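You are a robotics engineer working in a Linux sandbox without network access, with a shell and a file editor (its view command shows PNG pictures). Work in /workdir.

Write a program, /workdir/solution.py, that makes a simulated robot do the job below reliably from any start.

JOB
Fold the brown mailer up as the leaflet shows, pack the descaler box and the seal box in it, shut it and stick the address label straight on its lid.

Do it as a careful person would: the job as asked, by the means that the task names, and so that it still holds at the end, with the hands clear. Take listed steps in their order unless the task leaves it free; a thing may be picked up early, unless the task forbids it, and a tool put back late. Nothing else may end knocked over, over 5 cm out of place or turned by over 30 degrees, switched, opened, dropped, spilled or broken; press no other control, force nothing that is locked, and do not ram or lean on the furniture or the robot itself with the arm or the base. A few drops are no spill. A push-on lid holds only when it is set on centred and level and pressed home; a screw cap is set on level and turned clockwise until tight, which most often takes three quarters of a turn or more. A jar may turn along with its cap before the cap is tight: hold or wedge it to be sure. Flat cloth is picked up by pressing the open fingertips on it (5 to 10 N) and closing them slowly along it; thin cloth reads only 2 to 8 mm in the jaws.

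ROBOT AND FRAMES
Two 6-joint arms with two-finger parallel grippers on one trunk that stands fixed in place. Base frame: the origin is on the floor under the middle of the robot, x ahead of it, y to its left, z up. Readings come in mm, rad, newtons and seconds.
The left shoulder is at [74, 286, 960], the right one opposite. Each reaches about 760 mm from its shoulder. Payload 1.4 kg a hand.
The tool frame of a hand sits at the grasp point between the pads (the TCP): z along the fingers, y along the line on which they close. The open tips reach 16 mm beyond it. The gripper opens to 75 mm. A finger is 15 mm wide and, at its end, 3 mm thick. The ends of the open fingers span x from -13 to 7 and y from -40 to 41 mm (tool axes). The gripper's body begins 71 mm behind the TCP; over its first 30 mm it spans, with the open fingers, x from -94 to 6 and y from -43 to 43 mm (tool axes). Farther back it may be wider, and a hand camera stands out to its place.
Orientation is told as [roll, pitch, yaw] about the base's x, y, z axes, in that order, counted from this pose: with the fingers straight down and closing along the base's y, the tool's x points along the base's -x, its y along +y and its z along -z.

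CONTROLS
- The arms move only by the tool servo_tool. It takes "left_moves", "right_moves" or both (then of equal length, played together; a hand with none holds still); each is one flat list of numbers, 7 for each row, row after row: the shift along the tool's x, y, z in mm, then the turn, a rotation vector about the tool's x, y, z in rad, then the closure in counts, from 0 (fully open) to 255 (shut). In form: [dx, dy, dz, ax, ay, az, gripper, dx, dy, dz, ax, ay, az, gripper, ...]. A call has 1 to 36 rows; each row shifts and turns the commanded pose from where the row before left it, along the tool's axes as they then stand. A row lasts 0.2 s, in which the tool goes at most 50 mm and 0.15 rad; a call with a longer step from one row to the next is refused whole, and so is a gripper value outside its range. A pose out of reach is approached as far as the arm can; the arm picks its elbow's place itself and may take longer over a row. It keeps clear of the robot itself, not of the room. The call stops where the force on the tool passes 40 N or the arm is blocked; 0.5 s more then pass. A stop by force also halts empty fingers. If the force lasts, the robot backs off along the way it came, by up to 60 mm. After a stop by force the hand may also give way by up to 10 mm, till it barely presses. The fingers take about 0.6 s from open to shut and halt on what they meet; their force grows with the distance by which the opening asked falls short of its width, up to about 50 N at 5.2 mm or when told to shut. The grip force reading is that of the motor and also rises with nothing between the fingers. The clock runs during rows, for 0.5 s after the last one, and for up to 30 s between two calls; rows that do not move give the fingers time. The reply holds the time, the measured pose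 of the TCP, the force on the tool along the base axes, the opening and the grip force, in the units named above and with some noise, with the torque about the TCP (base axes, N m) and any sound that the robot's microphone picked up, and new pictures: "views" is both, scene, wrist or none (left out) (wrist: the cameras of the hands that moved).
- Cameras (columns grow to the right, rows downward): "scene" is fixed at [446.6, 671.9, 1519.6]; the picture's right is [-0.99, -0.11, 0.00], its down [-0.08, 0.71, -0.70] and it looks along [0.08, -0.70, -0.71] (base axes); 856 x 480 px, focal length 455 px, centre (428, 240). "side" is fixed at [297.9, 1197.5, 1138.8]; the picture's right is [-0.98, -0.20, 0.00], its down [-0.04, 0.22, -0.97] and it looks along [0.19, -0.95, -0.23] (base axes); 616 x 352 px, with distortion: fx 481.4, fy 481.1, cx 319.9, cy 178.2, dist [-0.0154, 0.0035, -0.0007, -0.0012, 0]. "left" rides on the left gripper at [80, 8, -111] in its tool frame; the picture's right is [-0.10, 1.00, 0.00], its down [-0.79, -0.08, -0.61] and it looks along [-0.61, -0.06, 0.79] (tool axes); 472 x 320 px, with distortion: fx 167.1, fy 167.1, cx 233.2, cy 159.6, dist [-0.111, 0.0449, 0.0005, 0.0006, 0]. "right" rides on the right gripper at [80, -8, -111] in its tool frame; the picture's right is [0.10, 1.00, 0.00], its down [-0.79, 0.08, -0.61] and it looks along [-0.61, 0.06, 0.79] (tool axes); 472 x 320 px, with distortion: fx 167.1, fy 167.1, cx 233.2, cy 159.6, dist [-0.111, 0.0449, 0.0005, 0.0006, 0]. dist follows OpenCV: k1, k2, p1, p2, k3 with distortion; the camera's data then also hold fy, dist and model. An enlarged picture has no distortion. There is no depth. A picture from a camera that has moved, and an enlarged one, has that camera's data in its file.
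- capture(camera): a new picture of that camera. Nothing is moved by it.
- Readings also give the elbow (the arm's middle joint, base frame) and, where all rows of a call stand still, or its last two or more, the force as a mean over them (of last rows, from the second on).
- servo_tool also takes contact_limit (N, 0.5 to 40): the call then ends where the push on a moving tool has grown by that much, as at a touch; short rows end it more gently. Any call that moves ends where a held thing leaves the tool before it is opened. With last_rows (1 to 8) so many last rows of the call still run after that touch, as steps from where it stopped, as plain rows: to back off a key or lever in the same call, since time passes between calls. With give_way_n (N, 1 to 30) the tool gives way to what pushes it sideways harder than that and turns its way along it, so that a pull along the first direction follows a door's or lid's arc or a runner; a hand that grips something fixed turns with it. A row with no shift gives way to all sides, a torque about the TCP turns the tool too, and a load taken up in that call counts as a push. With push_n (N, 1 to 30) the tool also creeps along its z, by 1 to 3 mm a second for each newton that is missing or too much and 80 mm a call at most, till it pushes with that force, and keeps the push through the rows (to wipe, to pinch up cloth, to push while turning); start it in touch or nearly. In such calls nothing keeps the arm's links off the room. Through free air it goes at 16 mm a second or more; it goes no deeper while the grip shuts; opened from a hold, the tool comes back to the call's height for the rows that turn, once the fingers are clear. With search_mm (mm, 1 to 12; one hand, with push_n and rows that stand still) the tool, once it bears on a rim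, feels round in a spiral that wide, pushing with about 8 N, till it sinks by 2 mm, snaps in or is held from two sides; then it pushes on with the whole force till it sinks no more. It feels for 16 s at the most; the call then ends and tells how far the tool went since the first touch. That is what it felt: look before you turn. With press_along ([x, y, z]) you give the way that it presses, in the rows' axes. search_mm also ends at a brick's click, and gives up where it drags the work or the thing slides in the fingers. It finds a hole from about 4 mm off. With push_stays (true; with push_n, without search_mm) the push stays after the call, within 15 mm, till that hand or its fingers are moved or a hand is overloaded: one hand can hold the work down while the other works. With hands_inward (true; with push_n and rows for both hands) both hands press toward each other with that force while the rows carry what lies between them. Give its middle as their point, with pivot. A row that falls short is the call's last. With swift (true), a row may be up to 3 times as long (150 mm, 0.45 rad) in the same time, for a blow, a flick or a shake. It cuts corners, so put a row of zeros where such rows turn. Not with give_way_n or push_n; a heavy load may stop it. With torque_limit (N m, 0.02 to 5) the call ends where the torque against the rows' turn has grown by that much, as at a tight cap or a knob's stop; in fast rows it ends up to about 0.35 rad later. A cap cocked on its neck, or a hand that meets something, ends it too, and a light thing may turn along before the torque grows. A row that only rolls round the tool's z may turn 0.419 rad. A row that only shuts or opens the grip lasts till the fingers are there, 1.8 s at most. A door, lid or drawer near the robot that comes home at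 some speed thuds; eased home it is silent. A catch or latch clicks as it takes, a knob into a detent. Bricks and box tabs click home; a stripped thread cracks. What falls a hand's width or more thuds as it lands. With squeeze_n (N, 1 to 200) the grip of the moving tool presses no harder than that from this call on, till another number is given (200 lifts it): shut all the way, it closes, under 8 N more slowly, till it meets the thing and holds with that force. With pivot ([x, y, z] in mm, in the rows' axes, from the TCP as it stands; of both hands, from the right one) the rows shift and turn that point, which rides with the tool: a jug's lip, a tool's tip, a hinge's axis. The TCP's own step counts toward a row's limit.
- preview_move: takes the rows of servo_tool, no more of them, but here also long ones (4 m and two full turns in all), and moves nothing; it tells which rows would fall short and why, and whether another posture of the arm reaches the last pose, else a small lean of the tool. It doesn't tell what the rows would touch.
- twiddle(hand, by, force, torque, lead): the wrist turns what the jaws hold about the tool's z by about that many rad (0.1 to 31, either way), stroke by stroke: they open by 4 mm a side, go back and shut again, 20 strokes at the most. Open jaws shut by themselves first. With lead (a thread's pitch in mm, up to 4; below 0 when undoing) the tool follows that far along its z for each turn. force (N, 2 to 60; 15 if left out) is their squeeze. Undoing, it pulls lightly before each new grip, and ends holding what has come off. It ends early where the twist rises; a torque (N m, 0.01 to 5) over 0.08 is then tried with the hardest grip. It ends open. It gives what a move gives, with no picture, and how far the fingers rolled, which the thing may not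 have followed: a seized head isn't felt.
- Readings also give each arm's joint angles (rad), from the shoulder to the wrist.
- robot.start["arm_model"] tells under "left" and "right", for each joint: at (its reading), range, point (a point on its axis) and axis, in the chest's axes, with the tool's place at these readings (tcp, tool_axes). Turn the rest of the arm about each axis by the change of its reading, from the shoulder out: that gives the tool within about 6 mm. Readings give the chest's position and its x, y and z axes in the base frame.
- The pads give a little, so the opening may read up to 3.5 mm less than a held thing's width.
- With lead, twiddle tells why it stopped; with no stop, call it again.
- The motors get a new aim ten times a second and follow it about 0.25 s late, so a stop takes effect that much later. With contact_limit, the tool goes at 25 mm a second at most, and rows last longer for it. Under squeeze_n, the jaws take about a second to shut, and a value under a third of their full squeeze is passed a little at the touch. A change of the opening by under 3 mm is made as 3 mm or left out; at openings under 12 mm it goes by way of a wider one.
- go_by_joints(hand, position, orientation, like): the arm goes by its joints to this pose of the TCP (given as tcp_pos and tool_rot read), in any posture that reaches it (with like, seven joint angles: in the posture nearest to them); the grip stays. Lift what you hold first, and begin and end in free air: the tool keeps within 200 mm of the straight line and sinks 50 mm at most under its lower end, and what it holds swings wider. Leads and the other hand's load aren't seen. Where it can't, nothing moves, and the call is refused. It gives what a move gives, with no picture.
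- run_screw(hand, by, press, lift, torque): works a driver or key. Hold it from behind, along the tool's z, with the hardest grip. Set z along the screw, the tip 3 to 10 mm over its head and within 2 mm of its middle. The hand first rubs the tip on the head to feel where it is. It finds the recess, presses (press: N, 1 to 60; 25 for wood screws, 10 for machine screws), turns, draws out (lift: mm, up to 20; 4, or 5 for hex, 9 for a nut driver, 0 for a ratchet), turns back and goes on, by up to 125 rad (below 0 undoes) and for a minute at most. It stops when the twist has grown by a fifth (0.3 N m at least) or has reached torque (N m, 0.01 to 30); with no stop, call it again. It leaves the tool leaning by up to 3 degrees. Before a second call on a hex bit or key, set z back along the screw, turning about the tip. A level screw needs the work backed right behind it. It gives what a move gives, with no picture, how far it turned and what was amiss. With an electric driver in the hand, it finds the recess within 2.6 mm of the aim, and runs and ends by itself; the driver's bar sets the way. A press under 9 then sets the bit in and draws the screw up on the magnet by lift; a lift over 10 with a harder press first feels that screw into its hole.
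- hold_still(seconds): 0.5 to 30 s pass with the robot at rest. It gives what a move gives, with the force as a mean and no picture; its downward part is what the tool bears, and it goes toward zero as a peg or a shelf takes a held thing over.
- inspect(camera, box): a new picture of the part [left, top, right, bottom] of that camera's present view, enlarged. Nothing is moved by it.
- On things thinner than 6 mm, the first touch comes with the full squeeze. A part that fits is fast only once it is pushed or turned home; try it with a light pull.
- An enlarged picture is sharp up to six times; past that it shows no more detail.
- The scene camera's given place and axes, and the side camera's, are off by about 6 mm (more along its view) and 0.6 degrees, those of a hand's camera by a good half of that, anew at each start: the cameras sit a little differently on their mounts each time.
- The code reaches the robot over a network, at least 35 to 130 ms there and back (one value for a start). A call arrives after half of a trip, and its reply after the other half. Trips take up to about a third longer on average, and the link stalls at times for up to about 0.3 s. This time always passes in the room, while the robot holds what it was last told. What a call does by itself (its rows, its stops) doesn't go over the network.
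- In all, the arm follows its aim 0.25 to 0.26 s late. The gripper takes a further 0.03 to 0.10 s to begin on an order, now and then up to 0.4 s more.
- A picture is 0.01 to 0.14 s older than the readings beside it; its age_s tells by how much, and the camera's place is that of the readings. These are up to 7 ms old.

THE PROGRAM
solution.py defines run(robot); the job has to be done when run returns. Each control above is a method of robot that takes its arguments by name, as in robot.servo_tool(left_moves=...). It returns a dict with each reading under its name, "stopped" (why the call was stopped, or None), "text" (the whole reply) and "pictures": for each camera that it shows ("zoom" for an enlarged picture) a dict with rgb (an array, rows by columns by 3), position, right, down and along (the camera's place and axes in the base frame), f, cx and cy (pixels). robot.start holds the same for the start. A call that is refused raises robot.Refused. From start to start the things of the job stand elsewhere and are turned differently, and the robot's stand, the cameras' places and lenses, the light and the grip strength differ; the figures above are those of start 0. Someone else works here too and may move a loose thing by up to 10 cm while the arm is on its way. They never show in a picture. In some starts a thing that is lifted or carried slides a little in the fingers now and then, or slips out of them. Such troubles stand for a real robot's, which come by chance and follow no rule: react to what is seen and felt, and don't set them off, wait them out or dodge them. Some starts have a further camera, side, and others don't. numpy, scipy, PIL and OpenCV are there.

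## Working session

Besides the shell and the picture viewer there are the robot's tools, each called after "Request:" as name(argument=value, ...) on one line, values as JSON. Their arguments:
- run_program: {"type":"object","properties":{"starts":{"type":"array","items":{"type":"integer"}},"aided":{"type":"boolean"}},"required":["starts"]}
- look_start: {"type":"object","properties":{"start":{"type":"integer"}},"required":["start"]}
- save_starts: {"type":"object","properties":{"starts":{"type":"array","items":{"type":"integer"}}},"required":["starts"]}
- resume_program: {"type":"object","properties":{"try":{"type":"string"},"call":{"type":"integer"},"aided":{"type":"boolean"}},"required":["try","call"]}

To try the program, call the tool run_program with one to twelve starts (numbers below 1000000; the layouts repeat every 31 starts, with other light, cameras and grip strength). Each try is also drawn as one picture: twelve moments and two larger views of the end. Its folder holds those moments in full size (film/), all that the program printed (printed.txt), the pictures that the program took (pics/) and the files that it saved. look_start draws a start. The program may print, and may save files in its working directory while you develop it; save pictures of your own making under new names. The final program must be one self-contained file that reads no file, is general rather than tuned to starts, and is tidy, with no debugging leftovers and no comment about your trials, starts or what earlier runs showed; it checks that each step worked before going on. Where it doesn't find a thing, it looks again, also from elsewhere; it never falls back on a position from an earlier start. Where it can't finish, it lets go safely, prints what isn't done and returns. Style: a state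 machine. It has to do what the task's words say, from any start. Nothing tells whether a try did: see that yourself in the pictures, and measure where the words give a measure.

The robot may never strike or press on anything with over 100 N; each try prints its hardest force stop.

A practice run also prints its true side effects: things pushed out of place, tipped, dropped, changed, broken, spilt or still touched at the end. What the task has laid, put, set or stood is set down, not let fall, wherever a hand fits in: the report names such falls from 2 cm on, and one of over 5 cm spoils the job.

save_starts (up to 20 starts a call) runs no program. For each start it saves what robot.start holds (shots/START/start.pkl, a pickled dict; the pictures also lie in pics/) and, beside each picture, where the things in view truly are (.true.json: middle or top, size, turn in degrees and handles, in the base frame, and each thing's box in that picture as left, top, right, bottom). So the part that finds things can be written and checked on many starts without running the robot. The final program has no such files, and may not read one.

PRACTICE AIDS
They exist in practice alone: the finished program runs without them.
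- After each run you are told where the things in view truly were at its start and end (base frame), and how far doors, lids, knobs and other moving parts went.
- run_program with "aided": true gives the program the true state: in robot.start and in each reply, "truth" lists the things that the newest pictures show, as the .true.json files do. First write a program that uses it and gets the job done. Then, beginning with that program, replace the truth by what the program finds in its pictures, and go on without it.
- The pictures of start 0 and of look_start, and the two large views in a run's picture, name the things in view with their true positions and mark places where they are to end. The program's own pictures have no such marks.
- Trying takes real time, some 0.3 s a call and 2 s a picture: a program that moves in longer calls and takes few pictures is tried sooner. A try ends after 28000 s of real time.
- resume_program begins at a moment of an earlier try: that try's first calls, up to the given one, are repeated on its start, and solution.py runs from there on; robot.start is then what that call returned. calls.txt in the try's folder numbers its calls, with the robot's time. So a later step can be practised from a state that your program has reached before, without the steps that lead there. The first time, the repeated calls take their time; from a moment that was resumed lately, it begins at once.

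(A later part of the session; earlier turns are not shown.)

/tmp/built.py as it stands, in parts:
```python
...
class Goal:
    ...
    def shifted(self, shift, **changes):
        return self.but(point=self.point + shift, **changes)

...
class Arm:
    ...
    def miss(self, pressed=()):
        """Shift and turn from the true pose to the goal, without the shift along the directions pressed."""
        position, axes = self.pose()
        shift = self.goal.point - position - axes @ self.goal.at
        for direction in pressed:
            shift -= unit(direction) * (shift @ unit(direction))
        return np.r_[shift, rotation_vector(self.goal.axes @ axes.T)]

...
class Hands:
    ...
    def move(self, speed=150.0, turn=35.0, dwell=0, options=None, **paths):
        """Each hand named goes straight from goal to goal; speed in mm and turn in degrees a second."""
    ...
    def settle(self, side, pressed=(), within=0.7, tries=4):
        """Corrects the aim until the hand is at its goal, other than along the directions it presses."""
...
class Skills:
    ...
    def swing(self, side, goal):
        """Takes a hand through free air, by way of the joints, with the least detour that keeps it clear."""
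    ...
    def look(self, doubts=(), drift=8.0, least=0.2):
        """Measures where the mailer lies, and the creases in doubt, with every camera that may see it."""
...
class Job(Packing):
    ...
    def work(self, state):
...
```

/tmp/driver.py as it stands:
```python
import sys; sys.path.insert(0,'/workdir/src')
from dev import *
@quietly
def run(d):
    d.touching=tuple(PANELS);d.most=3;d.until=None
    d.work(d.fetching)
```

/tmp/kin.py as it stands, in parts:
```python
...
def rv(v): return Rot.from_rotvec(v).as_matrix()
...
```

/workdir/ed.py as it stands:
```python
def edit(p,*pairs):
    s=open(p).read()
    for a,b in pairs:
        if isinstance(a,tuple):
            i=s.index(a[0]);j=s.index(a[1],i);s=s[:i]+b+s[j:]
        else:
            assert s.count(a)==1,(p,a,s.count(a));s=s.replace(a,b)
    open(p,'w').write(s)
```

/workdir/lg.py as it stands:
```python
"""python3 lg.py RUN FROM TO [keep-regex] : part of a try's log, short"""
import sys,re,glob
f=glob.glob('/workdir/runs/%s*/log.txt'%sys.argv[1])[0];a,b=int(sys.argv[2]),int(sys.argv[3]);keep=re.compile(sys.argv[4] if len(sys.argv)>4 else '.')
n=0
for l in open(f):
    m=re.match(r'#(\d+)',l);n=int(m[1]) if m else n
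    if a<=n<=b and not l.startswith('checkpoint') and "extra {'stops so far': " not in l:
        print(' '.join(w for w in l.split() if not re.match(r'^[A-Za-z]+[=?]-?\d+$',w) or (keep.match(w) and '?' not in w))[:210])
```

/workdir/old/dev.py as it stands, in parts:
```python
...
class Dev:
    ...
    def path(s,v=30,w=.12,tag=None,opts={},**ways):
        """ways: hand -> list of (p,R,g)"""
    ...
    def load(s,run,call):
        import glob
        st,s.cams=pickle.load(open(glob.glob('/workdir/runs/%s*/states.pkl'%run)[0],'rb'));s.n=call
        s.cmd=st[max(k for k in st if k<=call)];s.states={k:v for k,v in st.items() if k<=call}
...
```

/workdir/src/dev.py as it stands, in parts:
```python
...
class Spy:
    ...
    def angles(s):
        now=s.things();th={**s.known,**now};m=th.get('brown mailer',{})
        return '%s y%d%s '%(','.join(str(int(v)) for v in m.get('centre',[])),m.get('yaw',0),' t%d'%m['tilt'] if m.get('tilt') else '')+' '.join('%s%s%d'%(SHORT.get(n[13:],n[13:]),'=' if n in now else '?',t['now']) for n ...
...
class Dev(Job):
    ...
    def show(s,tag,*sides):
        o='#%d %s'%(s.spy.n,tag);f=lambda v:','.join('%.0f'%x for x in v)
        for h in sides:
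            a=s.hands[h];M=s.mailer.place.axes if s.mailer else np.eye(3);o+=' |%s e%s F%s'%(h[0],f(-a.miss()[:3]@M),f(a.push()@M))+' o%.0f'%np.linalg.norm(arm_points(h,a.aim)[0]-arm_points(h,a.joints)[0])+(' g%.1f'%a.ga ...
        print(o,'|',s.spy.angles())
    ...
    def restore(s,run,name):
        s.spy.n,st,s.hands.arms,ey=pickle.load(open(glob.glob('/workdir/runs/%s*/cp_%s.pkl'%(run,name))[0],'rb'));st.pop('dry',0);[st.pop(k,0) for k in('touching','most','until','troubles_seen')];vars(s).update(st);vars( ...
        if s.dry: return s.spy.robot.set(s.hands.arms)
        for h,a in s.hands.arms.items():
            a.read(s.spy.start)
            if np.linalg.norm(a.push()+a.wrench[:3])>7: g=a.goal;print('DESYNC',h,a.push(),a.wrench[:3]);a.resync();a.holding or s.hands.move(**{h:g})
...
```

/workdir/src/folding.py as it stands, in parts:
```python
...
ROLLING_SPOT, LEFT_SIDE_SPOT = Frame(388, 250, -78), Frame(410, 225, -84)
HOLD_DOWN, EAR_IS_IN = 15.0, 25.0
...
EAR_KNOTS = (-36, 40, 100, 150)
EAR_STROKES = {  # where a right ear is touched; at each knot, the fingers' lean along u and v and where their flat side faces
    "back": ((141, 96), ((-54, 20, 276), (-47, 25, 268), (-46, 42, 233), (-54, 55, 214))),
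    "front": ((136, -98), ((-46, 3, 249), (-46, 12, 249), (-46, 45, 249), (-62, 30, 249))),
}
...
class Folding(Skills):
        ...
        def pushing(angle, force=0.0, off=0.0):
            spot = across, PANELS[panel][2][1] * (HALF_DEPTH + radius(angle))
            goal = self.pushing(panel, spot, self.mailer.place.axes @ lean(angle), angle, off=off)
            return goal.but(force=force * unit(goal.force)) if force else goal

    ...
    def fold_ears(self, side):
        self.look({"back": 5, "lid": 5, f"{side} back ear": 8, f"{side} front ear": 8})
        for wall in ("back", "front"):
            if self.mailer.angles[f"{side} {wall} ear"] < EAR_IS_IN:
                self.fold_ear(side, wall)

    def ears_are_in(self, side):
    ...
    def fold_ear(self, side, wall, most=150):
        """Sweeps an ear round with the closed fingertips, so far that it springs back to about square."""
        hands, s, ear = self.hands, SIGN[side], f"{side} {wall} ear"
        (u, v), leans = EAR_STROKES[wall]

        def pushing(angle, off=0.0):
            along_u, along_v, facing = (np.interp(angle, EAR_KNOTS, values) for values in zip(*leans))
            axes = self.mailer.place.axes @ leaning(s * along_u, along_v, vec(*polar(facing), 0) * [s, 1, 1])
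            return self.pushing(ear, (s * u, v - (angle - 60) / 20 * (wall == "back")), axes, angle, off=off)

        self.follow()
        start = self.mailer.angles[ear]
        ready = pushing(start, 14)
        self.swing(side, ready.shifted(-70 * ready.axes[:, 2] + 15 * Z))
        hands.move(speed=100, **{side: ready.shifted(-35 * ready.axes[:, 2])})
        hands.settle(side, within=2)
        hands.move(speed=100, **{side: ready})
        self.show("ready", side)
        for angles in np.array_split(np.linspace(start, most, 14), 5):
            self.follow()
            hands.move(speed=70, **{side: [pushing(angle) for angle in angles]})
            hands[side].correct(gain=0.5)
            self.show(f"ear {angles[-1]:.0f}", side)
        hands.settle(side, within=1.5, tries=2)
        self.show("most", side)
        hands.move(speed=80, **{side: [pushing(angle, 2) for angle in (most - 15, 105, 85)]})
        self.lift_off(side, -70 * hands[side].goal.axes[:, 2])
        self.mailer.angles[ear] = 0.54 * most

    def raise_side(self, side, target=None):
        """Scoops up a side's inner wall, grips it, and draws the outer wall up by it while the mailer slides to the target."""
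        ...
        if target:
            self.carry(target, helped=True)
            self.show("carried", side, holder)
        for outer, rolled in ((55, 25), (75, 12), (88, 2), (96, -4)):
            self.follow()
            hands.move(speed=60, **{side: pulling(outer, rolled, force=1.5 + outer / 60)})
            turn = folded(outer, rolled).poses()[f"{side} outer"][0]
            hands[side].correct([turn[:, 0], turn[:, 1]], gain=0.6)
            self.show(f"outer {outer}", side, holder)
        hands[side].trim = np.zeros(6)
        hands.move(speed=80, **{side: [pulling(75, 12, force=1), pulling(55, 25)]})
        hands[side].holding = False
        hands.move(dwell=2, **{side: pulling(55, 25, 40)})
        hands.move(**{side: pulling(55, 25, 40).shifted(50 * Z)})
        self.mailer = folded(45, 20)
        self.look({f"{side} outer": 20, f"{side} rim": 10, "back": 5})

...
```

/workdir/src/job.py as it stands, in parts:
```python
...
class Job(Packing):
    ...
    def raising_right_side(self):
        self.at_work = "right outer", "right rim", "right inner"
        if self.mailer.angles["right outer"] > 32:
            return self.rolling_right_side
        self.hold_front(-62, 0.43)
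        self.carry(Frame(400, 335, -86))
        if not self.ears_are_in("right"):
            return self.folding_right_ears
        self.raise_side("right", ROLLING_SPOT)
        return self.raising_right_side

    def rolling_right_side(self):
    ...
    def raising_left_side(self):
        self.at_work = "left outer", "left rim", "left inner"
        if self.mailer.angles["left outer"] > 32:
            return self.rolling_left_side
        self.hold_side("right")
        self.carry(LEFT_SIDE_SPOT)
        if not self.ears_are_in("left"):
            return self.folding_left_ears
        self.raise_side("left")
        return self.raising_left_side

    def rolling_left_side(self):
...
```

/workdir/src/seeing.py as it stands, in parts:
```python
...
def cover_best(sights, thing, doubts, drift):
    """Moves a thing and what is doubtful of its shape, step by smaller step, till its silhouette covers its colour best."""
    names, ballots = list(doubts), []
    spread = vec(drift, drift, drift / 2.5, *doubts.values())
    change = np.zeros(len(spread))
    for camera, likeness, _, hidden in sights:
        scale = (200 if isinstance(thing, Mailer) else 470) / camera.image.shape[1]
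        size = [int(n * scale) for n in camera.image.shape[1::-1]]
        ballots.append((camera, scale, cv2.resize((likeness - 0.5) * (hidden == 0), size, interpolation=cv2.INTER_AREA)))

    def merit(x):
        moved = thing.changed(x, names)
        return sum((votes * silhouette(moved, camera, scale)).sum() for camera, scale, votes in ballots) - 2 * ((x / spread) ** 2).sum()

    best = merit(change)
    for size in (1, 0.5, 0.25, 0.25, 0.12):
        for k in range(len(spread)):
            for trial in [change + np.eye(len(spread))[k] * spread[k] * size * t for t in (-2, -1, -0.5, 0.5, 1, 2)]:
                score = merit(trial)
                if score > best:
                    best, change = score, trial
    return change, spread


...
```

View /workdir/pics/m.png

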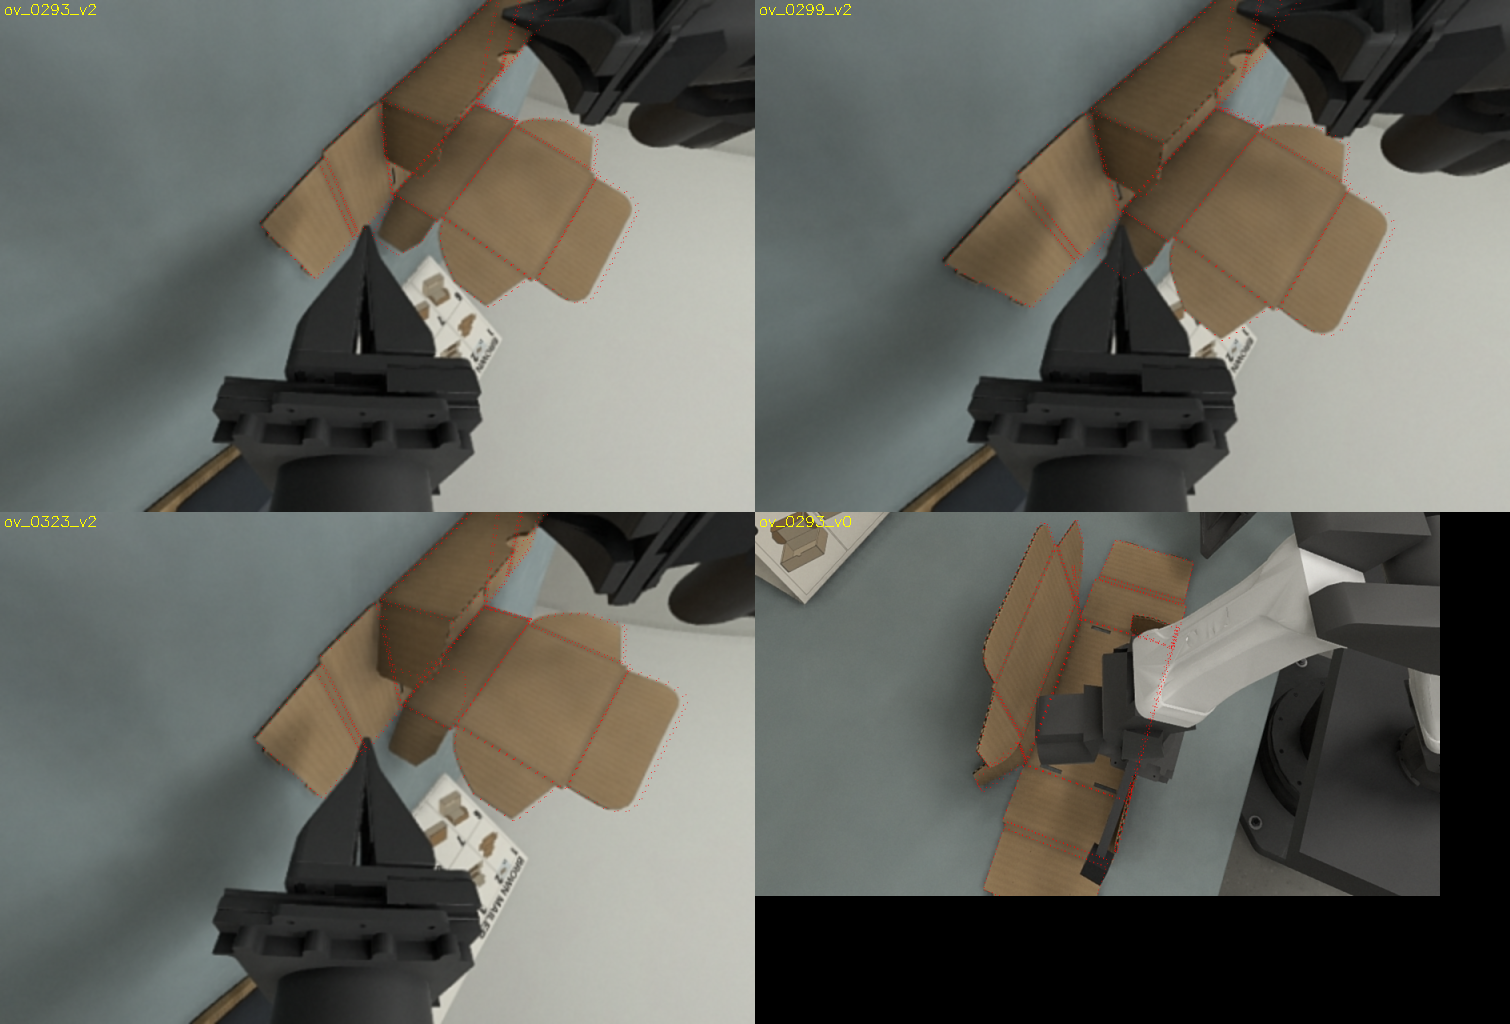

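```bash
cd /workdir && for r in runs/09[1-5]_*; do [ -f $r/log.txt ] && echo $r $(awk '/MARK folding_right_ears/{f=1} f&&/seen/&&!s{s=1; for(i=1;i<=NF;i++) if($i~/^(rbe|back|B)[=?]/) printf "%s ",$i} f&&/ready|ear /&&n<3{n++; printf "| %s %s %s ",$2,$4,$5; for(i=1;i<=NF;i++) if($i~/^(rbe|B)[=?]/) printf "%s ",$i}' $r/log.txt); done | cut -c6-220; echo; for r in runs/09[1-5]_*; do [ -f $r/log.txt ] && echo $r $(awk '/MARK folding_left_ears/{f=1} f&&/seen/&&!s{s=1; for(i=1;i<=NF;i++) if($i~/^(lbe|back|B)[=?]/) printf "%s ",$i} f&&/ready|ear /&&n<3{n++; printf "| %s %s %s ",$2,$4,$5; for(i=1;i<=NF;i++) if($i~/^(lbe|B)[=?]/) printf "%s ",$i}' $r/log.txt); done | cut -c6-220
```

```text
091_start1
092_start0 back=85~1 rbe=-36~16 B=86 rbe?-43 | ready e5,4,2 F-3,1,1 B=86 rbe=-43 | ear |r e6,4,-4 B=87 rbe=-10 | ear |r e0,-3,-4 B=90 rbe=34
092_start1
092_start3 back=87~1 rbe=-27~1 B=87 rbe?-28 | ready e2,3,2 F2,-1,-1 B=87 rbe=-28 | ear |r e3,-4,-9 B=87 rbe=4 | ear |r e4,1,-5 B=87 rbe=34
092_start4 back=86~1 rbe=-34~2 B=85 rbe?-36 | ready e-0,-0,-0 F-2,1,1 B=85 rbe=-36 | ear |r e-2,-3,-3 B=84 rbe=2 | ear |r e-0,-1,-3 B=89 rbe=34
092_start6 back=87~1 rbe=-44~1 B=88 rbe?-44 | ready e2,2,0 F-2,1,1 B=88 rbe=-44 | ear |r e2,-1,-7 B=88 rbe=-8 | ear |r e0,-2,-4 B=88 rbe=30
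092_start7 back=91~1 rbe=-45~2 B=91 rbe?-44 | ready e-2,0,1 F1,-0,-2 B=91 rbe=-44 | ear |r e1,-5,-10 B=91 rbe=-5 | ear |r e2,-1,-5 B=91 rbe=27
094_start0
094_start1 back=88~1 rbe=-36~16 B=88 rbe?-34 | ready e2,1,0 F-0,-0,-1 B=88 rbe=-34 | ear |r e3,-3,-11 B=87 rbe=2 | ear |r e2,1,-5 B=87 rbe=35
094_start10 back=94~1 rbe=-43~1 B=94 rbe?-43 | ready e-0,0,-0 F-1,-0,-1 B=94 rbe=-43 | ear |r e-3,-5,-4 B=92 | ear |r e1,3,-1 B=94 rbe=27
094_start3
094_start5 back=89~1 rbe=-35~17 B=89 rbe?-38 | ready e-2,3,12 F-1,-0,-1 B=89 rbe=-38 | ear |r e-2,-2,5 B=88 rbe=-2 | ear |r e-2,0,2 B=92 rbe=31
094_start8 back=89~1 rbe=-35~17 B=89 rbe?-38 | ready e0,1,1 F-1,0,-1 B=89 rbe=-38 | ear |r e-1,-6,-7 B=89 rbe=5 | ear |r e1,1,-3 B=89 rbe=36
095_start0 back=95~1 rbe=-44~1 B=94 rbe?-44 | ready e-3,-1,2 F-0,-0,-0 B=94 rbe=-44 | ear |r e-3,-9,-6 B=90 rbe=3 | ear |r e-2,-1,-2 B=93 rbe=32
095_start12 back=89~1 rbe=-36~16 B=88 rbe?-35 | ready e-0,0,1 F0,-0,-0 B=88 rbe=-35 | ear |r e-1,-5,-6 B=86 rbe=3 | ear |r e1,2,-3 B=86 rbe=33
095_start20 back=87~1 rbe=-36~16 B=89 rbe?-30 | ready e1,3,2 F-1,0,-1 B=89 rbe=-30 | ear |r e2,-5,-10 B=89 | ear |r e1,0,-3 B=89 rbe=32
095_start26 back=89~1 rbe=-37~1 B=89 rbe?-37 | ready e-2,0,1 F1,-0,-0 B=89 rbe=-37 | ear |r e-1,-4,-8 B=89 | ear |r e1,1,-3 B=89 rbe=34
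095_start27 back=91~1 rbe=-36~16 B=88 rbe?-34 | ready e-0,2,1 F-1,0,-1 B=88 rbe=-34 | ear |r e-1,-5,-6 B=87 rbe=2 | ear |r e-0,2,-3 B=89 rbe=32
095_start3

091_start1
092_start0
092_start1
092_start3
092_start4 back=91~1 lbe=-31~1 B=90 lbe?-32 | ready e-0,0,-1 F1,0,-0 B=90 lbe=-32 | ear |l e6,-4,-3 B?90 lbe=6 | ear |l e2,1,-0 B?90 lbe=43
092_start6 back=91~1 lbe=-42~1 B=89 lbe?-43 | ready e-3,0,3 F1,-0,1 B=89 lbe=-43 | ear |l e1,-2,4 B?89 lbe=-6 | ear |l e3,0,-1 B?89 lbe=34
092_start7 back=91~1 lbe=-42~1 B=91 lbe?-42 | ready e1,-0,3 F0,-0,-0 B=91 lbe=-45 | ear |l e4,-3,1 B?91 lbe=-5 | ear |l e5,-1,-1 B?91 lbe=37
094_start0
094_start1 back=91~1 lbe=-28~1 B=90 lbe?-28 | ready e4,-0,-1 F0,-0,0 B=90 lbe=-27 | ear |l e9,-5,-1 B?90 lbe=12 | ear |l e1,2,-1 B?90 lbe=44
094_start10 back=91~1 lbe=-41~1 B=89 lbe?-42 | ready e-2,-0,1 F1,-1,-1 B=89 lbe=-44 | ear |l e5,-6,-1 B?89 lbe=1 | ear |l e6,-1,0 B?89 lbe=38
094_start3
094_start5 back=90~1 lbe=-35~1 B=90 lbe?-35 | ready e-1,-1,-3 F0,0,0 B=90 lbe=-35 | ear |l e4,-5,-4 B?90 lbe=2 | ear |l e5,0,-1 B?90 lbe=41
094_start8 back=89~1 lbe=-36~1 B=89 lbe?-35 | ready e-0,-1,-4 F0,0,0 B=89 lbe=-35 | ear |l e5,-4,-3 B?89 | ear |l e5,0,1 B?89 lbe=36
095_start0 back=92~1 lbe=-42~1 B=90 lbe?-43 | ready e-4,2,-0 F1,-0,-1 B?90 lbe=-44 | ear |l e2,-3,-4 B?90 lbe=-1 | ear |l e4,-1,-0 B?90 lbe=37
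095_start12 back=91~1 lbe=-30~1 B=90 lbe?-31 | ready e1,-1,-4 F0,0,0 B=90 lbe=-30 | ear |l e7,-5,-4 B?90 lbe=9 | ear |l e4,2,-0 B?90 lbe=41
095_start20 back=91~1 lbe=-24~1 B=90 lbe?-24 | ready e1,1,1 F0,0,0 B?90 lbe=-24 | ear |l e7,-4,1 B?90 lbe=13 | ear |l e1,4,1 B?90 lbe=45
095_start26 back=89~1 lbe=-36~1 B=89 lbe?-36 | ready e-0,-2,-3 F-0,-0,1 B=89 lbe=-36 | ear |l e4,-3,-1 B?89 lbe=-1 | ear |l e3,2,1 B?89 lbe=33
095_start27 back=90~1 lbe=-30~1 B=88 lbe?-30 | ready e-3,-1,-4 F0,0,0 B=88 lbe=-29 | ear |l e4,-4,0 B?88 lbe=8 | ear |l e1,1,1 B?88 lbe=41
095_start3
```

```bash
cd /workdir && python3 - <<'EOF'
from ed import edit
edit('src/folding.py',
('''EAR_STROKES = {  # where a right ear is touched; at each knot, the fingers' lean along u and v and where their flat side faces
    "back": ((141, 96), ((''','''EAR_STROKES = {  # how far back a right ear may stand and where it is touched; at each knot, the fingers' lean and where their flat side faces
    "back": (-46, (141, 96), (('''),
('''"front": ((136, -98), ((''','''"front": (-3, (136, -98), (('''),
('''        (u, v), leans = EAR_STROKES[wall]''','''        start, (u, v), leans = EAR_STROKES[wall]'''),
('''        start = self.mailer.angles[ear]
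        ready = pushing(start, 14)
        self.swing(side, ready.shifted(-70 * ready.axes[:, 2] + 15 * Z))
        hands.move(speed=100, **{side: ready.shifted(-35 * ready.axes[:, 2])})
        hands.settle(side, within=2)
        hands.move(speed=100, **{side: ready})
''','''        ready = pushing(start, 14)
        beside = ready.shifted(self.mailer.place.axes @ vec(s * 12, 10, 4) * (wall == "back"))
        self.swing(side, ready.shifted(-70 * ready.axes[:, 2] + 15 * Z))
        hands.move(speed=100, **{side: beside.shifted(-35 * ready.axes[:, 2])})
        hands.settle(side, within=2)
        hands.move(speed=100, **{side: [beside, ready]})
'''))
edit('src/seeing.py',
('''    for size in (1, 0.5, 0.25, 0.25, 0.12):
        for k in range(len(spread)):
            for trial in [change + np.eye(len(spread))[k] * spread[k] * size * t for t in (-2, -1, -0.5, 0.5, 1, 2)]:
''','''    for size in (1, 0.5, 0.25, 0.25, 0.12):
        for k in range(len(spread)):
            shares = np.arange(-3, 3.1, 0.25) if size == 1 and spread[k] > 30 else (-2, -1, -0.5, 0.5, 1, 2)
            for trial in [change + np.eye(len(spread))[k] * spread[k] * size * share for share in shares]:
'''))
EOF
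cat > /tmp/rv.py <<'EOF'
"""re-fit: python3 /tmp/rv.py RUN checkpoint zoomcall doubts"""
import sys; sys.path.insert(0,'/workdir/src')
from dev import *
def pic(path):
    j=json.load(open(path[:-4]+'.json'));j['rgb']=cv2.imread(path)[...,::-1];return j
print(json.load(open(glob.glob('/workdir/runs/103_start14/pics/*right.json')[-1])))
EOF
python3 /tmp/rv.py; ls runs/103_start14/pics/3[2-4]*png runs/103_start14/cp_*
```

```text
{'position': [164.0, -492.6, 1079.2], 'right': [-0.0949, 0.9954, -0.0135], 'down': [0.7894, 0.0836, 0.6081], 'along': [0.6066, 0.0471, -0.7937], 'f': 167.1, 'cx': 233.2, 'cy': 159.6, 'fy': 167.1, 'dist': [-0.111, 0.0449, 0.0005, 0.0006, 0], 'model': 'radial', 'age_s': 0.038}
runs/103_start14/cp_calibrating.pkl
runs/103_start14/cp_fetching.pkl
runs/103_start14/cp_fetching2.pkl
runs/103_start14/cp_folding_right_ears.pkl
runs/103_start14/cp_folding_right_ears2.pkl
runs/103_start14/cp_placing.pkl
runs/103_start14/cp_placing2.pkl
runs/103_start14/cp_placing3.pkl
runs/103_start14/cp_placing4.pkl
runs/103_start14/cp_raising_back.pkl
runs/103_start14/cp_raising_back2.pkl
runs/103_start14/cp_raising_front.pkl
runs/103_start14/cp_raising_front2.pkl
runs/103_start14/cp_raising_right_side.pkl
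runs/103_start14/cp_raising_right_side2.pkl
runs/103_start14/cp_raising_right_side3.pkl
runs/103_start14/cp_rolling_right_side.pkl
runs/103_start14/pics/330_zoom.png
runs/103_start14/pics/331_left.png
runs/103_start14/pics/332_right.png
runs/103_start14/pics/336_zoom.png
runs/103_start14/pics/337_left.png
runs/103_start14/pics/338_right.png
```

```bash
cd /workdir && df -h /workdir | tail -1; du -sh runs; cat > res.sh <<'EOF'
#!/bin/bash
# res.sh RUN checkpoint [until] : writes a resuming solution.py, prints the call
st=$(echo $2 | sed 's/[0-9]*$//')
cat > /workdir/solution.py <<EOT
import sys; sys.path.insert(0,'/workdir/src')
from dev import *
@quietly
def run(d):
    d.restore('$1','$2');d.most=3;d.until='$3'
    d.work(d.$st)
EOT
grep "checkpoint $2 call" /workdir/runs/$1*/log.txt
EOF
chmod +x res.sh; cp /tmp/driver.py solution.py; python3 mock.py 14 2>&1 | grep -E 'fold_ear|done'; ./res.sh 103_start14 raising_right_side2 rolling_right_side
```

```text
/dev/vda        252G   12G   70G  15% /
11G	runs
MOCK folding_right_ fold_ear 298 {'right feeder': 12}
MOCK folding_right_ fold_ear 304 {'right feeder': 11}
MOCK folding_right_ fold_ear 300 {'right feeder': 5}
mock done []
checkpoint raising_right_side2 call 314
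```

Request:
resume_program(try="103_start14", call=314, aided=true)

```text
start 14: the program ran to its end; ended at 702 s after 191 calls; force stops 0; side effects: sp box front is still touched; picture: runs/104_start14/film.png
truly, at the start (base frame, mm): brown mailer middle [419.0, 181.0, 741.0], turned -73.0 degrees; descaler box middle [482.0, -337.0, 762.0], turned -52.0 degrees; brown mailer inside top [423.0, 182.0, 743.0], turned -73.0 degrees; seal box middle [549.0, -285.0, 761.0], turned -52.0 degrees; address label middle [626.0, -225.0, 827.0], turned -52.0 degrees; brown mailer right front ear middle [367.0, 37.0, 741.0], turned to -0.0 degrees (shut 90.0, open 0.0); brown mailer front wall middle [330.0, 154.0, 741.0], turned to 0.0 degrees (shut 90.0, open 0.0); brown mailer right outer wall middle [457.0, 56.0, 741.0], turned to 0.0 degrees (shut 90.0, open 0.0); brown mailer right wall top middle [467.0, 23.0, 741.0], turned to 0.0 degrees (shut 90.0, open 0.0); brown mailer right inner wall middle [477.0, -10.0, 741.0], turned to 0.0 degrees (shut 90.0, open 0.0); brown mailer left front ear middle [296.0, 272.0, 741.0], turned to -0.0 degrees (shut 90.0, open 0.0); brown mailer right back ear middle [542.0, 90.0, 741.0], turned to 0.0 degrees (shut 90.0, open 0.0); brown mailer left outer wall middle [381.0, 305.0, 741.0], turned to 0.0 degrees (shut 90.0, open 0.0); brown mailer back wall middle [508.0, 208.0, 741.0], turned to -0.0 degrees (shut 90.0, open 0.0); brown mailer left wall top middle [371.0, 339.0, 741.0], turned to 0.0 degrees (shut 90.0, open 0.0); brown mailer left inner wall middle [361.0, 372.0, 741.0], turned to 0.0 degrees (shut 90.0, open 0.0)
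truly, at the end (base frame, mm): brown mailer middle [375.0, 288.0, 742.0], turned -76.0 degrees; descaler box middle [482.0, -337.0, 762.0], turned -52.0 degrees; brown mailer inside top [379.0, 289.0, 743.0], turned -76.0 degrees; seal box middle [549.0, -285.0, 761.0], turned -52.0 degrees; address label middle [626.0, -225.0, 827.0], turned -52.0 degrees; brown mailer front wall middle [315.0, 273.0, 773.0], turned to 88.6 degrees (shut 90.0, open 0.0); brown mailer left front ear middle [286.0, 392.0, 772.0], turned to 0.8 degrees (shut 90.0, open 0.0); brown mailer right inner wall middle [412.0, 139.0, 820.0], turned to 0.3 degrees (shut 90.0, open 0.0); brown mailer left outer wall middle [344.0, 415.0, 742.0], turned to 0.5 degrees (shut 90.0, open 0.0); brown mailer right wall top middle [410.0, 147.0, 787.0], turned to 33.9 degrees (shut 90.0, open 0.0); brown mailer right lid wing middle [477.0, 200.0, 864.0], turned to 0.0 degrees (shut 90.0, open 0.0); brown mailer left wall top middle [335.0, 448.0, 742.0], turned to 1.2 degrees (shut 90.0, open 0.0); brown mailer right outer wall middle [405.0, 170.0, 763.0], turned to 41.9 degrees (shut 90.0, open 0.0); brown mailer right front ear middle [365.0, 185.0, 772.0], turned to 84.6 degrees (shut 90.0, open 0.0); brown mailer back wall middle [436.0, 304.0, 773.0], turned to 86.9 degrees (shut 90.0, open 0.0); brown mailer right back ear middle [433.0, 203.0, 773.0], turned to 84.8 degrees (shut 90.0, open 0.0)
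truly, parts that move: brown mailer right front ear turns from 90 (shut) to 0 (open) degrees: -0 at the start, -2.4 to 152.3 on the way, 84.6 at the end; brown mailer front wall turns from 90 (shut) to 0 (open) degrees: 0 at the start, 0 to 135.9 on the way, 88.6 at the end; brown mailer right outer wall turns from 90 (shut) to 0 (open) degrees: 0 at the start, -5.4 to 90.5 on the way, 41.9 at the end; brown mailer right wall top turns from 90 (shut) to 0 (open) degrees: 0 at the start, 0 to 88.9 on the way, 33.9 at the end; brown mailer right inner wall turns from 90 (shut) to 0 (open) degrees: 0 at the start, -10.6 to 14.9 on the way, 0.3 at the end; brown mailer left front ear turns from 90 (shut) to 0 (open) degrees: -0 at the start, -2.4 to 0.8 on the way, 0.8 at the end; brown mailer right back ear turns from 90 (shut) to 0 (open) degrees: 0 at the start, -78.8 to 154.8 on the way, 84.8 at the end; brown mailer left outer wall turns from 90 (shut) to 0 (open) degrees: 0 at the start, 0 to 4.2 on the way, 0.5 at the end
reached
rolling_right_side
```

```bash
cd /workdir && python3 lg.py 104 300 420 'B|rbe|rfe|RO' | head -50
```

```text
#314 MARK raising_right_side t480 | 377,284,742 y-87 B=86 rbe=-45 rfe=64
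#318 set down |l e-2,0,-1 F0,-0,-17 o26 g2.2 | 396,335,742 y-86 B=87 rfe=64
#321 seen q0.77 [401.4 336.6] -86.4 back=86~0 lid=-6~1 rbe=-24~1 rfe=83~90 | 396,335,742 y-86 B=87 rfe=64
#321 MARK folding_right_ears t485 | 396,335,742 y-86 B=87 rfe=64
#324 set down |l e-1,-3,-1 F1,0,-15 o22 g2.2 | 377,283,742 y-85 B=87 rbe=-45 rfe=64
#327 seen q0.77 [382.7 284. ] -85.5 back=87~1 lid=-6~1 rbe=-23~1 rfe=83~16 | 377,283,742 y-85 B=87 rbe=-45 rfe=64
#332 ready |r e-1,0,0 F-1,0,-1 o7 | 377,283,742 y-85 B=87 rbe=-45 rfe=64
#333 ear -16 |r e-2,-5,-6 F-1,0,-1 o7 | 377,283,742 y-85 B=84 rfe=64
#334 ear 29 |r e-1,-3,-4 F-1,-0,-0 o5 | 377,283,742 y-85 B=89 rbe=31 rfe=64
#335 ear 75 |r e2,1,-2 F-1,0,0 o8 | 377,283,742 y-85 B=89 rbe=69 rfe=64
#336 ear 120 |r e1,2,6 F-4,2,-2 o4 | 377,283,742 y-85 B=86 rbe=116 rfe=64
#337 ear 150 |r e-0,7,13 F-4,3,-2 o8 | 377,283,742 y-85 B=82 rbe=152 rfe=79
#339 most |r e-3,8,15 F-1,-0,-3 o45 | 377,283,742 y-85 B=82 rbe=154 rfe=83
#341 MARK raising_right_side t511 | 377,283,742 y-86 B=82 rbe=84 rfe=50
#344 set down |l e-2,-1,-1 F0,-0,-16 o25 g2.2 | 395,336,742 y-86 B=86 rbe=84 rfe=51
#347 seen q0.74 [401.2 336.5] -86.2 back=84~1 lid=-3~1 rbe=89~8 rfe=83~90 | 395,336,742 y-86 B=86 rbe=84 rfe=51
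#350 beside |r e-1,0,1 F-1,1,-1 o6 |l e-2,-2,-2 F0,-0,2 o2 g2.2 | 394,337,750 y-86 t5 B=87 rbe=84 rfe=51
#352 on edge |r e-1,1,-4 F-1,-1,1 o15 |l e-2,-2,-2 F0,-0,1 o2 g2.2 | 395,337,750 y-86 t5 B=87 rbe=84 rfe=51 RO=3
#354 scooped 30 |r e-2,-0,-6 F-1,-1,2 o20 |l e-5,-2,-1 F1,-0,-16 o25 g2.2 | 395,340,742 y-86 B=87 rbe=84 rfe=50 RO=4
#355 scooped 45 |r e2,-1,-7 F-0,-1,3 o23 |l e-5,-2,-1 F1,-0,-16 o25 g2.2 | 395,340,742 y-86 B=87 rbe=84 rfe=50 RO=4
#356 scooped 60 |r e3,-2,-4 F-1,-1,2 o22 |l e-5,-2,-1 F1,-0,-16 o25 g2.2 | 395,340,742 y-86 B=87 rbe=84 rfe=50 RO=4
#357 scooped 68 |r e2,-2,-1 F-1,-0,2 o21 |l e-5,-2,-1 F1,-0,-16 o25 g2.2 | 395,340,742 y-86 B=87 rbe=84 rfe=51 RO=4
#362 round |r e1,-1,-1 F-0,-1,2 o13 | 395,340,742 y-86 B=87 rbe=84 rfe=51 RO=4
#363 gripped |r e-2,-1,2 F0,-1,2 o9 g2.2 | 395,340,742 y-86 B=87 rbe=84 rfe=51 RO=4
#364 pulled |r e8,2,-15 F-1,-2,5 o36 g2.2 |l e-5,-2,1 F1,-0,-17 o26 g2.5 | 396,339,746 y-85 t2 B=87 rbe=84 rfe=51 RO=6
#370 set down |l e0,2,3 F1,-1,-20 o41 g2.5 | 387,245,750 y-78 t4 B=87 rbe=84 rfe=52 RO=6
#370 carried |r e13,2,-7 F-3,0,2 o30 g2.2 |l e0,2,3 F1,-1,-20 o41 g2.5 | 387,245,750 y-78 t4 B=87 rbe=84 rfe=52 RO=6
#371 outer 55 |r e22,-0,-22 F-4,-2,6 o50 g2.2 |l e0,2,3 F1,-1,-20 o41 g2.5 | 387,245,750 y-78 t4 B=87 rbe=84 rfe=53 RO=6
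#372 outer 75 |r e39,-1,-29 F-9,-3,7 o84 g2.2 |l e-0,1,4 F1,-1,-21 o41 g2.8 | 387,245,750 y-78 t4 B=87 rbe=84 rfe=53 RO=8
#373 outer 88 |r e47,-1,-31 F-14,-3,7 o116 g2.2 |l e-6,1,4 F2,-1,-21 o40 g2.8 | 386,250,750 y-78 t4 B=87 rbe=84 rfe=53 RO=9
#374 outer 96 |r e50,3,-34 F-15,-2,5 o118 g2.2 |l e-17,4,2 F4,-2,-20 o42 g2.8 | 386,262,748 y-78 t3 B=87 rbe=84 rfe=54 RO=10
#380 seen q0.75 [390.7 263. ] -78.5 ro=-0~1 rr=37~2 back=85~0 | 385,262,742 y-78 B=87 rbe=84 rfe=54
#380 MARK raising_right_side t556 | 385,262,742 y-78 B=87 rbe=84 rfe=54
#386 set down |l e1,1,-2 F1,0,-11 o17 g2.2 | 393,318,742 y-86 t1 B=87 rfe=54
#389 seen q0.78 [398.5 319. ] -86.1 back=87~1 lid=-7~1 rbe=86~14 rfe=83~90 | 393,318,742 y-86 t1 B=87 rfe=54
#393 beside |r e-2,-0,0 F-1,1,-2 o12 |l e2,4,2 F1,0,1 o3 g2.2 | 397,316,755 y-86 t7 B=87 rbe=84 rfe=54 RO=-5
#395 on edge |r e-11,-1,-2 F-0,0,1 o3 |l e2,5,2 F1,0,1 o3 g2.2 | 397,316,755 y-86 t7 B=87 rbe=84 rfe=54 RO=-2
#397 scooped 30 |r e-13,-1,-4 F1,-1,2 o7 |l e-1,3,-2 F1,0,-11 o18 g2.2 | 394,320,742 y-86 B=87 rbe=84 rfe=54
#398 scooped 45 |r e-4,-3,-2 F0,-0,1 o4 |l e-1,3,-2 F1,0,-11 o18 g2.2 | 394,320,742 y-86 B=87 rbe=84 rfe=54 RO=1
#399 scooped 60 |r e1,-2,-1 F-0,0,0 o3 |l e-1,3,-2 F1,0,-11 o18 g2.2 | 394,320,742 y-86 B=87 rbe=84 rfe=54 RO=3
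#400 scooped 68 |r e2,-1,0 F-1,0,-0 o2 |l e-1,3,-2 F1,0,-11 o18 g2.2 | 394,320,742 y-86 B=87 rbe=84 rfe=54 RO=4
#402 round |r e1,1,1 F-3,1,-3 o6 | 394,320,742 y-86 B=87 rbe=84 rfe=54
#403 gripped |r e1,3,2 F-2,1,-2 o7 g2.2 | 394,321,742 y-86 B=87 rbe=84 rfe=54
#404 pulled |r e10,5,-10 F-2,-1,4 o33 g2.2 |l e-0,3,-1 F1,0,-13 o19 g2.5 | 395,319,745 y-85 t2 B=87 rbe=84 rfe=55 RO=7
#410 set down |l e2,1,2 F0,-0,-21 o38 g2.5 | 382,244,749 y-78 t4 B=87 rbe=84 rfe=55 RO=6
#410 carried |r e13,3,-4 F-3,0,2 o29 g2.2 |l e2,1,2 F0,-0,-21 o38 g2.5 | 382,244,749 y-78 t4 B=87 rbe=84 rfe=55 RO=6
#411 outer 55 |r e23,3,-20 F-4,-3,6 o49 g2.2 |l e2,1,2 F0,-1,-21 o38 g2.5 | 382,244,749 y-78 t4 B=87 rbe=84 rfe=56 RO=7
#412 outer 75 |r e39,4,-26 F-9,-4,7 o82 g2.2 |l e2,1,2 F0,-1,-21 o38 g2.8 | 381,244,749 y-78 t4 B=87 rbe=84 rfe=56 RO=8
#413 extra {'stopped in row 2 (right hand)': 'the arm was blocked; the commanded pose is now the measured one'}
#417 outer 88 |r e45,2,-34 F-8,-3,6 o74 g2.2 |l e-6,3,-0 F1,-1,-20 o37 g2.5 | 380,251,746 y-79 t3 B=87 rbe=84 rfe=57 RO=7
```

```bash
cd /workdir && python3 - <<'EOF'
from ed import edit
edit('src/folding.py',
('''        self.look({"back": 5, "lid": 5, f"{side} back ear": 8, f"{side} front ear": 8})
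        for wall in ("back", "front"):
            if self.mailer.angles[f"{side} {wall} ear"] < EAR_IS_IN:
                self.fold_ear(side, wall)
''','''        self.look({"back": 5, "lid": 5, f"{side} back ear": 8, f"{side} front ear": 8})
        self.fold_ear(side, "back")
        self.fold_ear(side, "front")
'''),
('''            self.show(f"outer {outer}", side, holder)
''','''            self.show(f"outer {outer}", side, holder)
            if np.linalg.norm(hands[side].miss()[:3]) > 45:
                break
'''))
edit('src/job.py',
('''        self.raise_side("right", ROLLING_SPOT)
        return self.raising_right_side
''','''        self.raise_side("right", ROLLING_SPOT)
        return self.raising_right_side if self.mailer.angles["right outer"] > 32 else self.folding_right_ears
'''),
('''        self.raise_side("left")
        return self.raising_left_side
''','''        self.raise_side("left")
        return self.raising_left_side if self.mailer.angles["left outer"] > 32 else self.folding_left_ears
'''))
EOF
cp /tmp/driver.py solution.py
```

```text
(no output)
```

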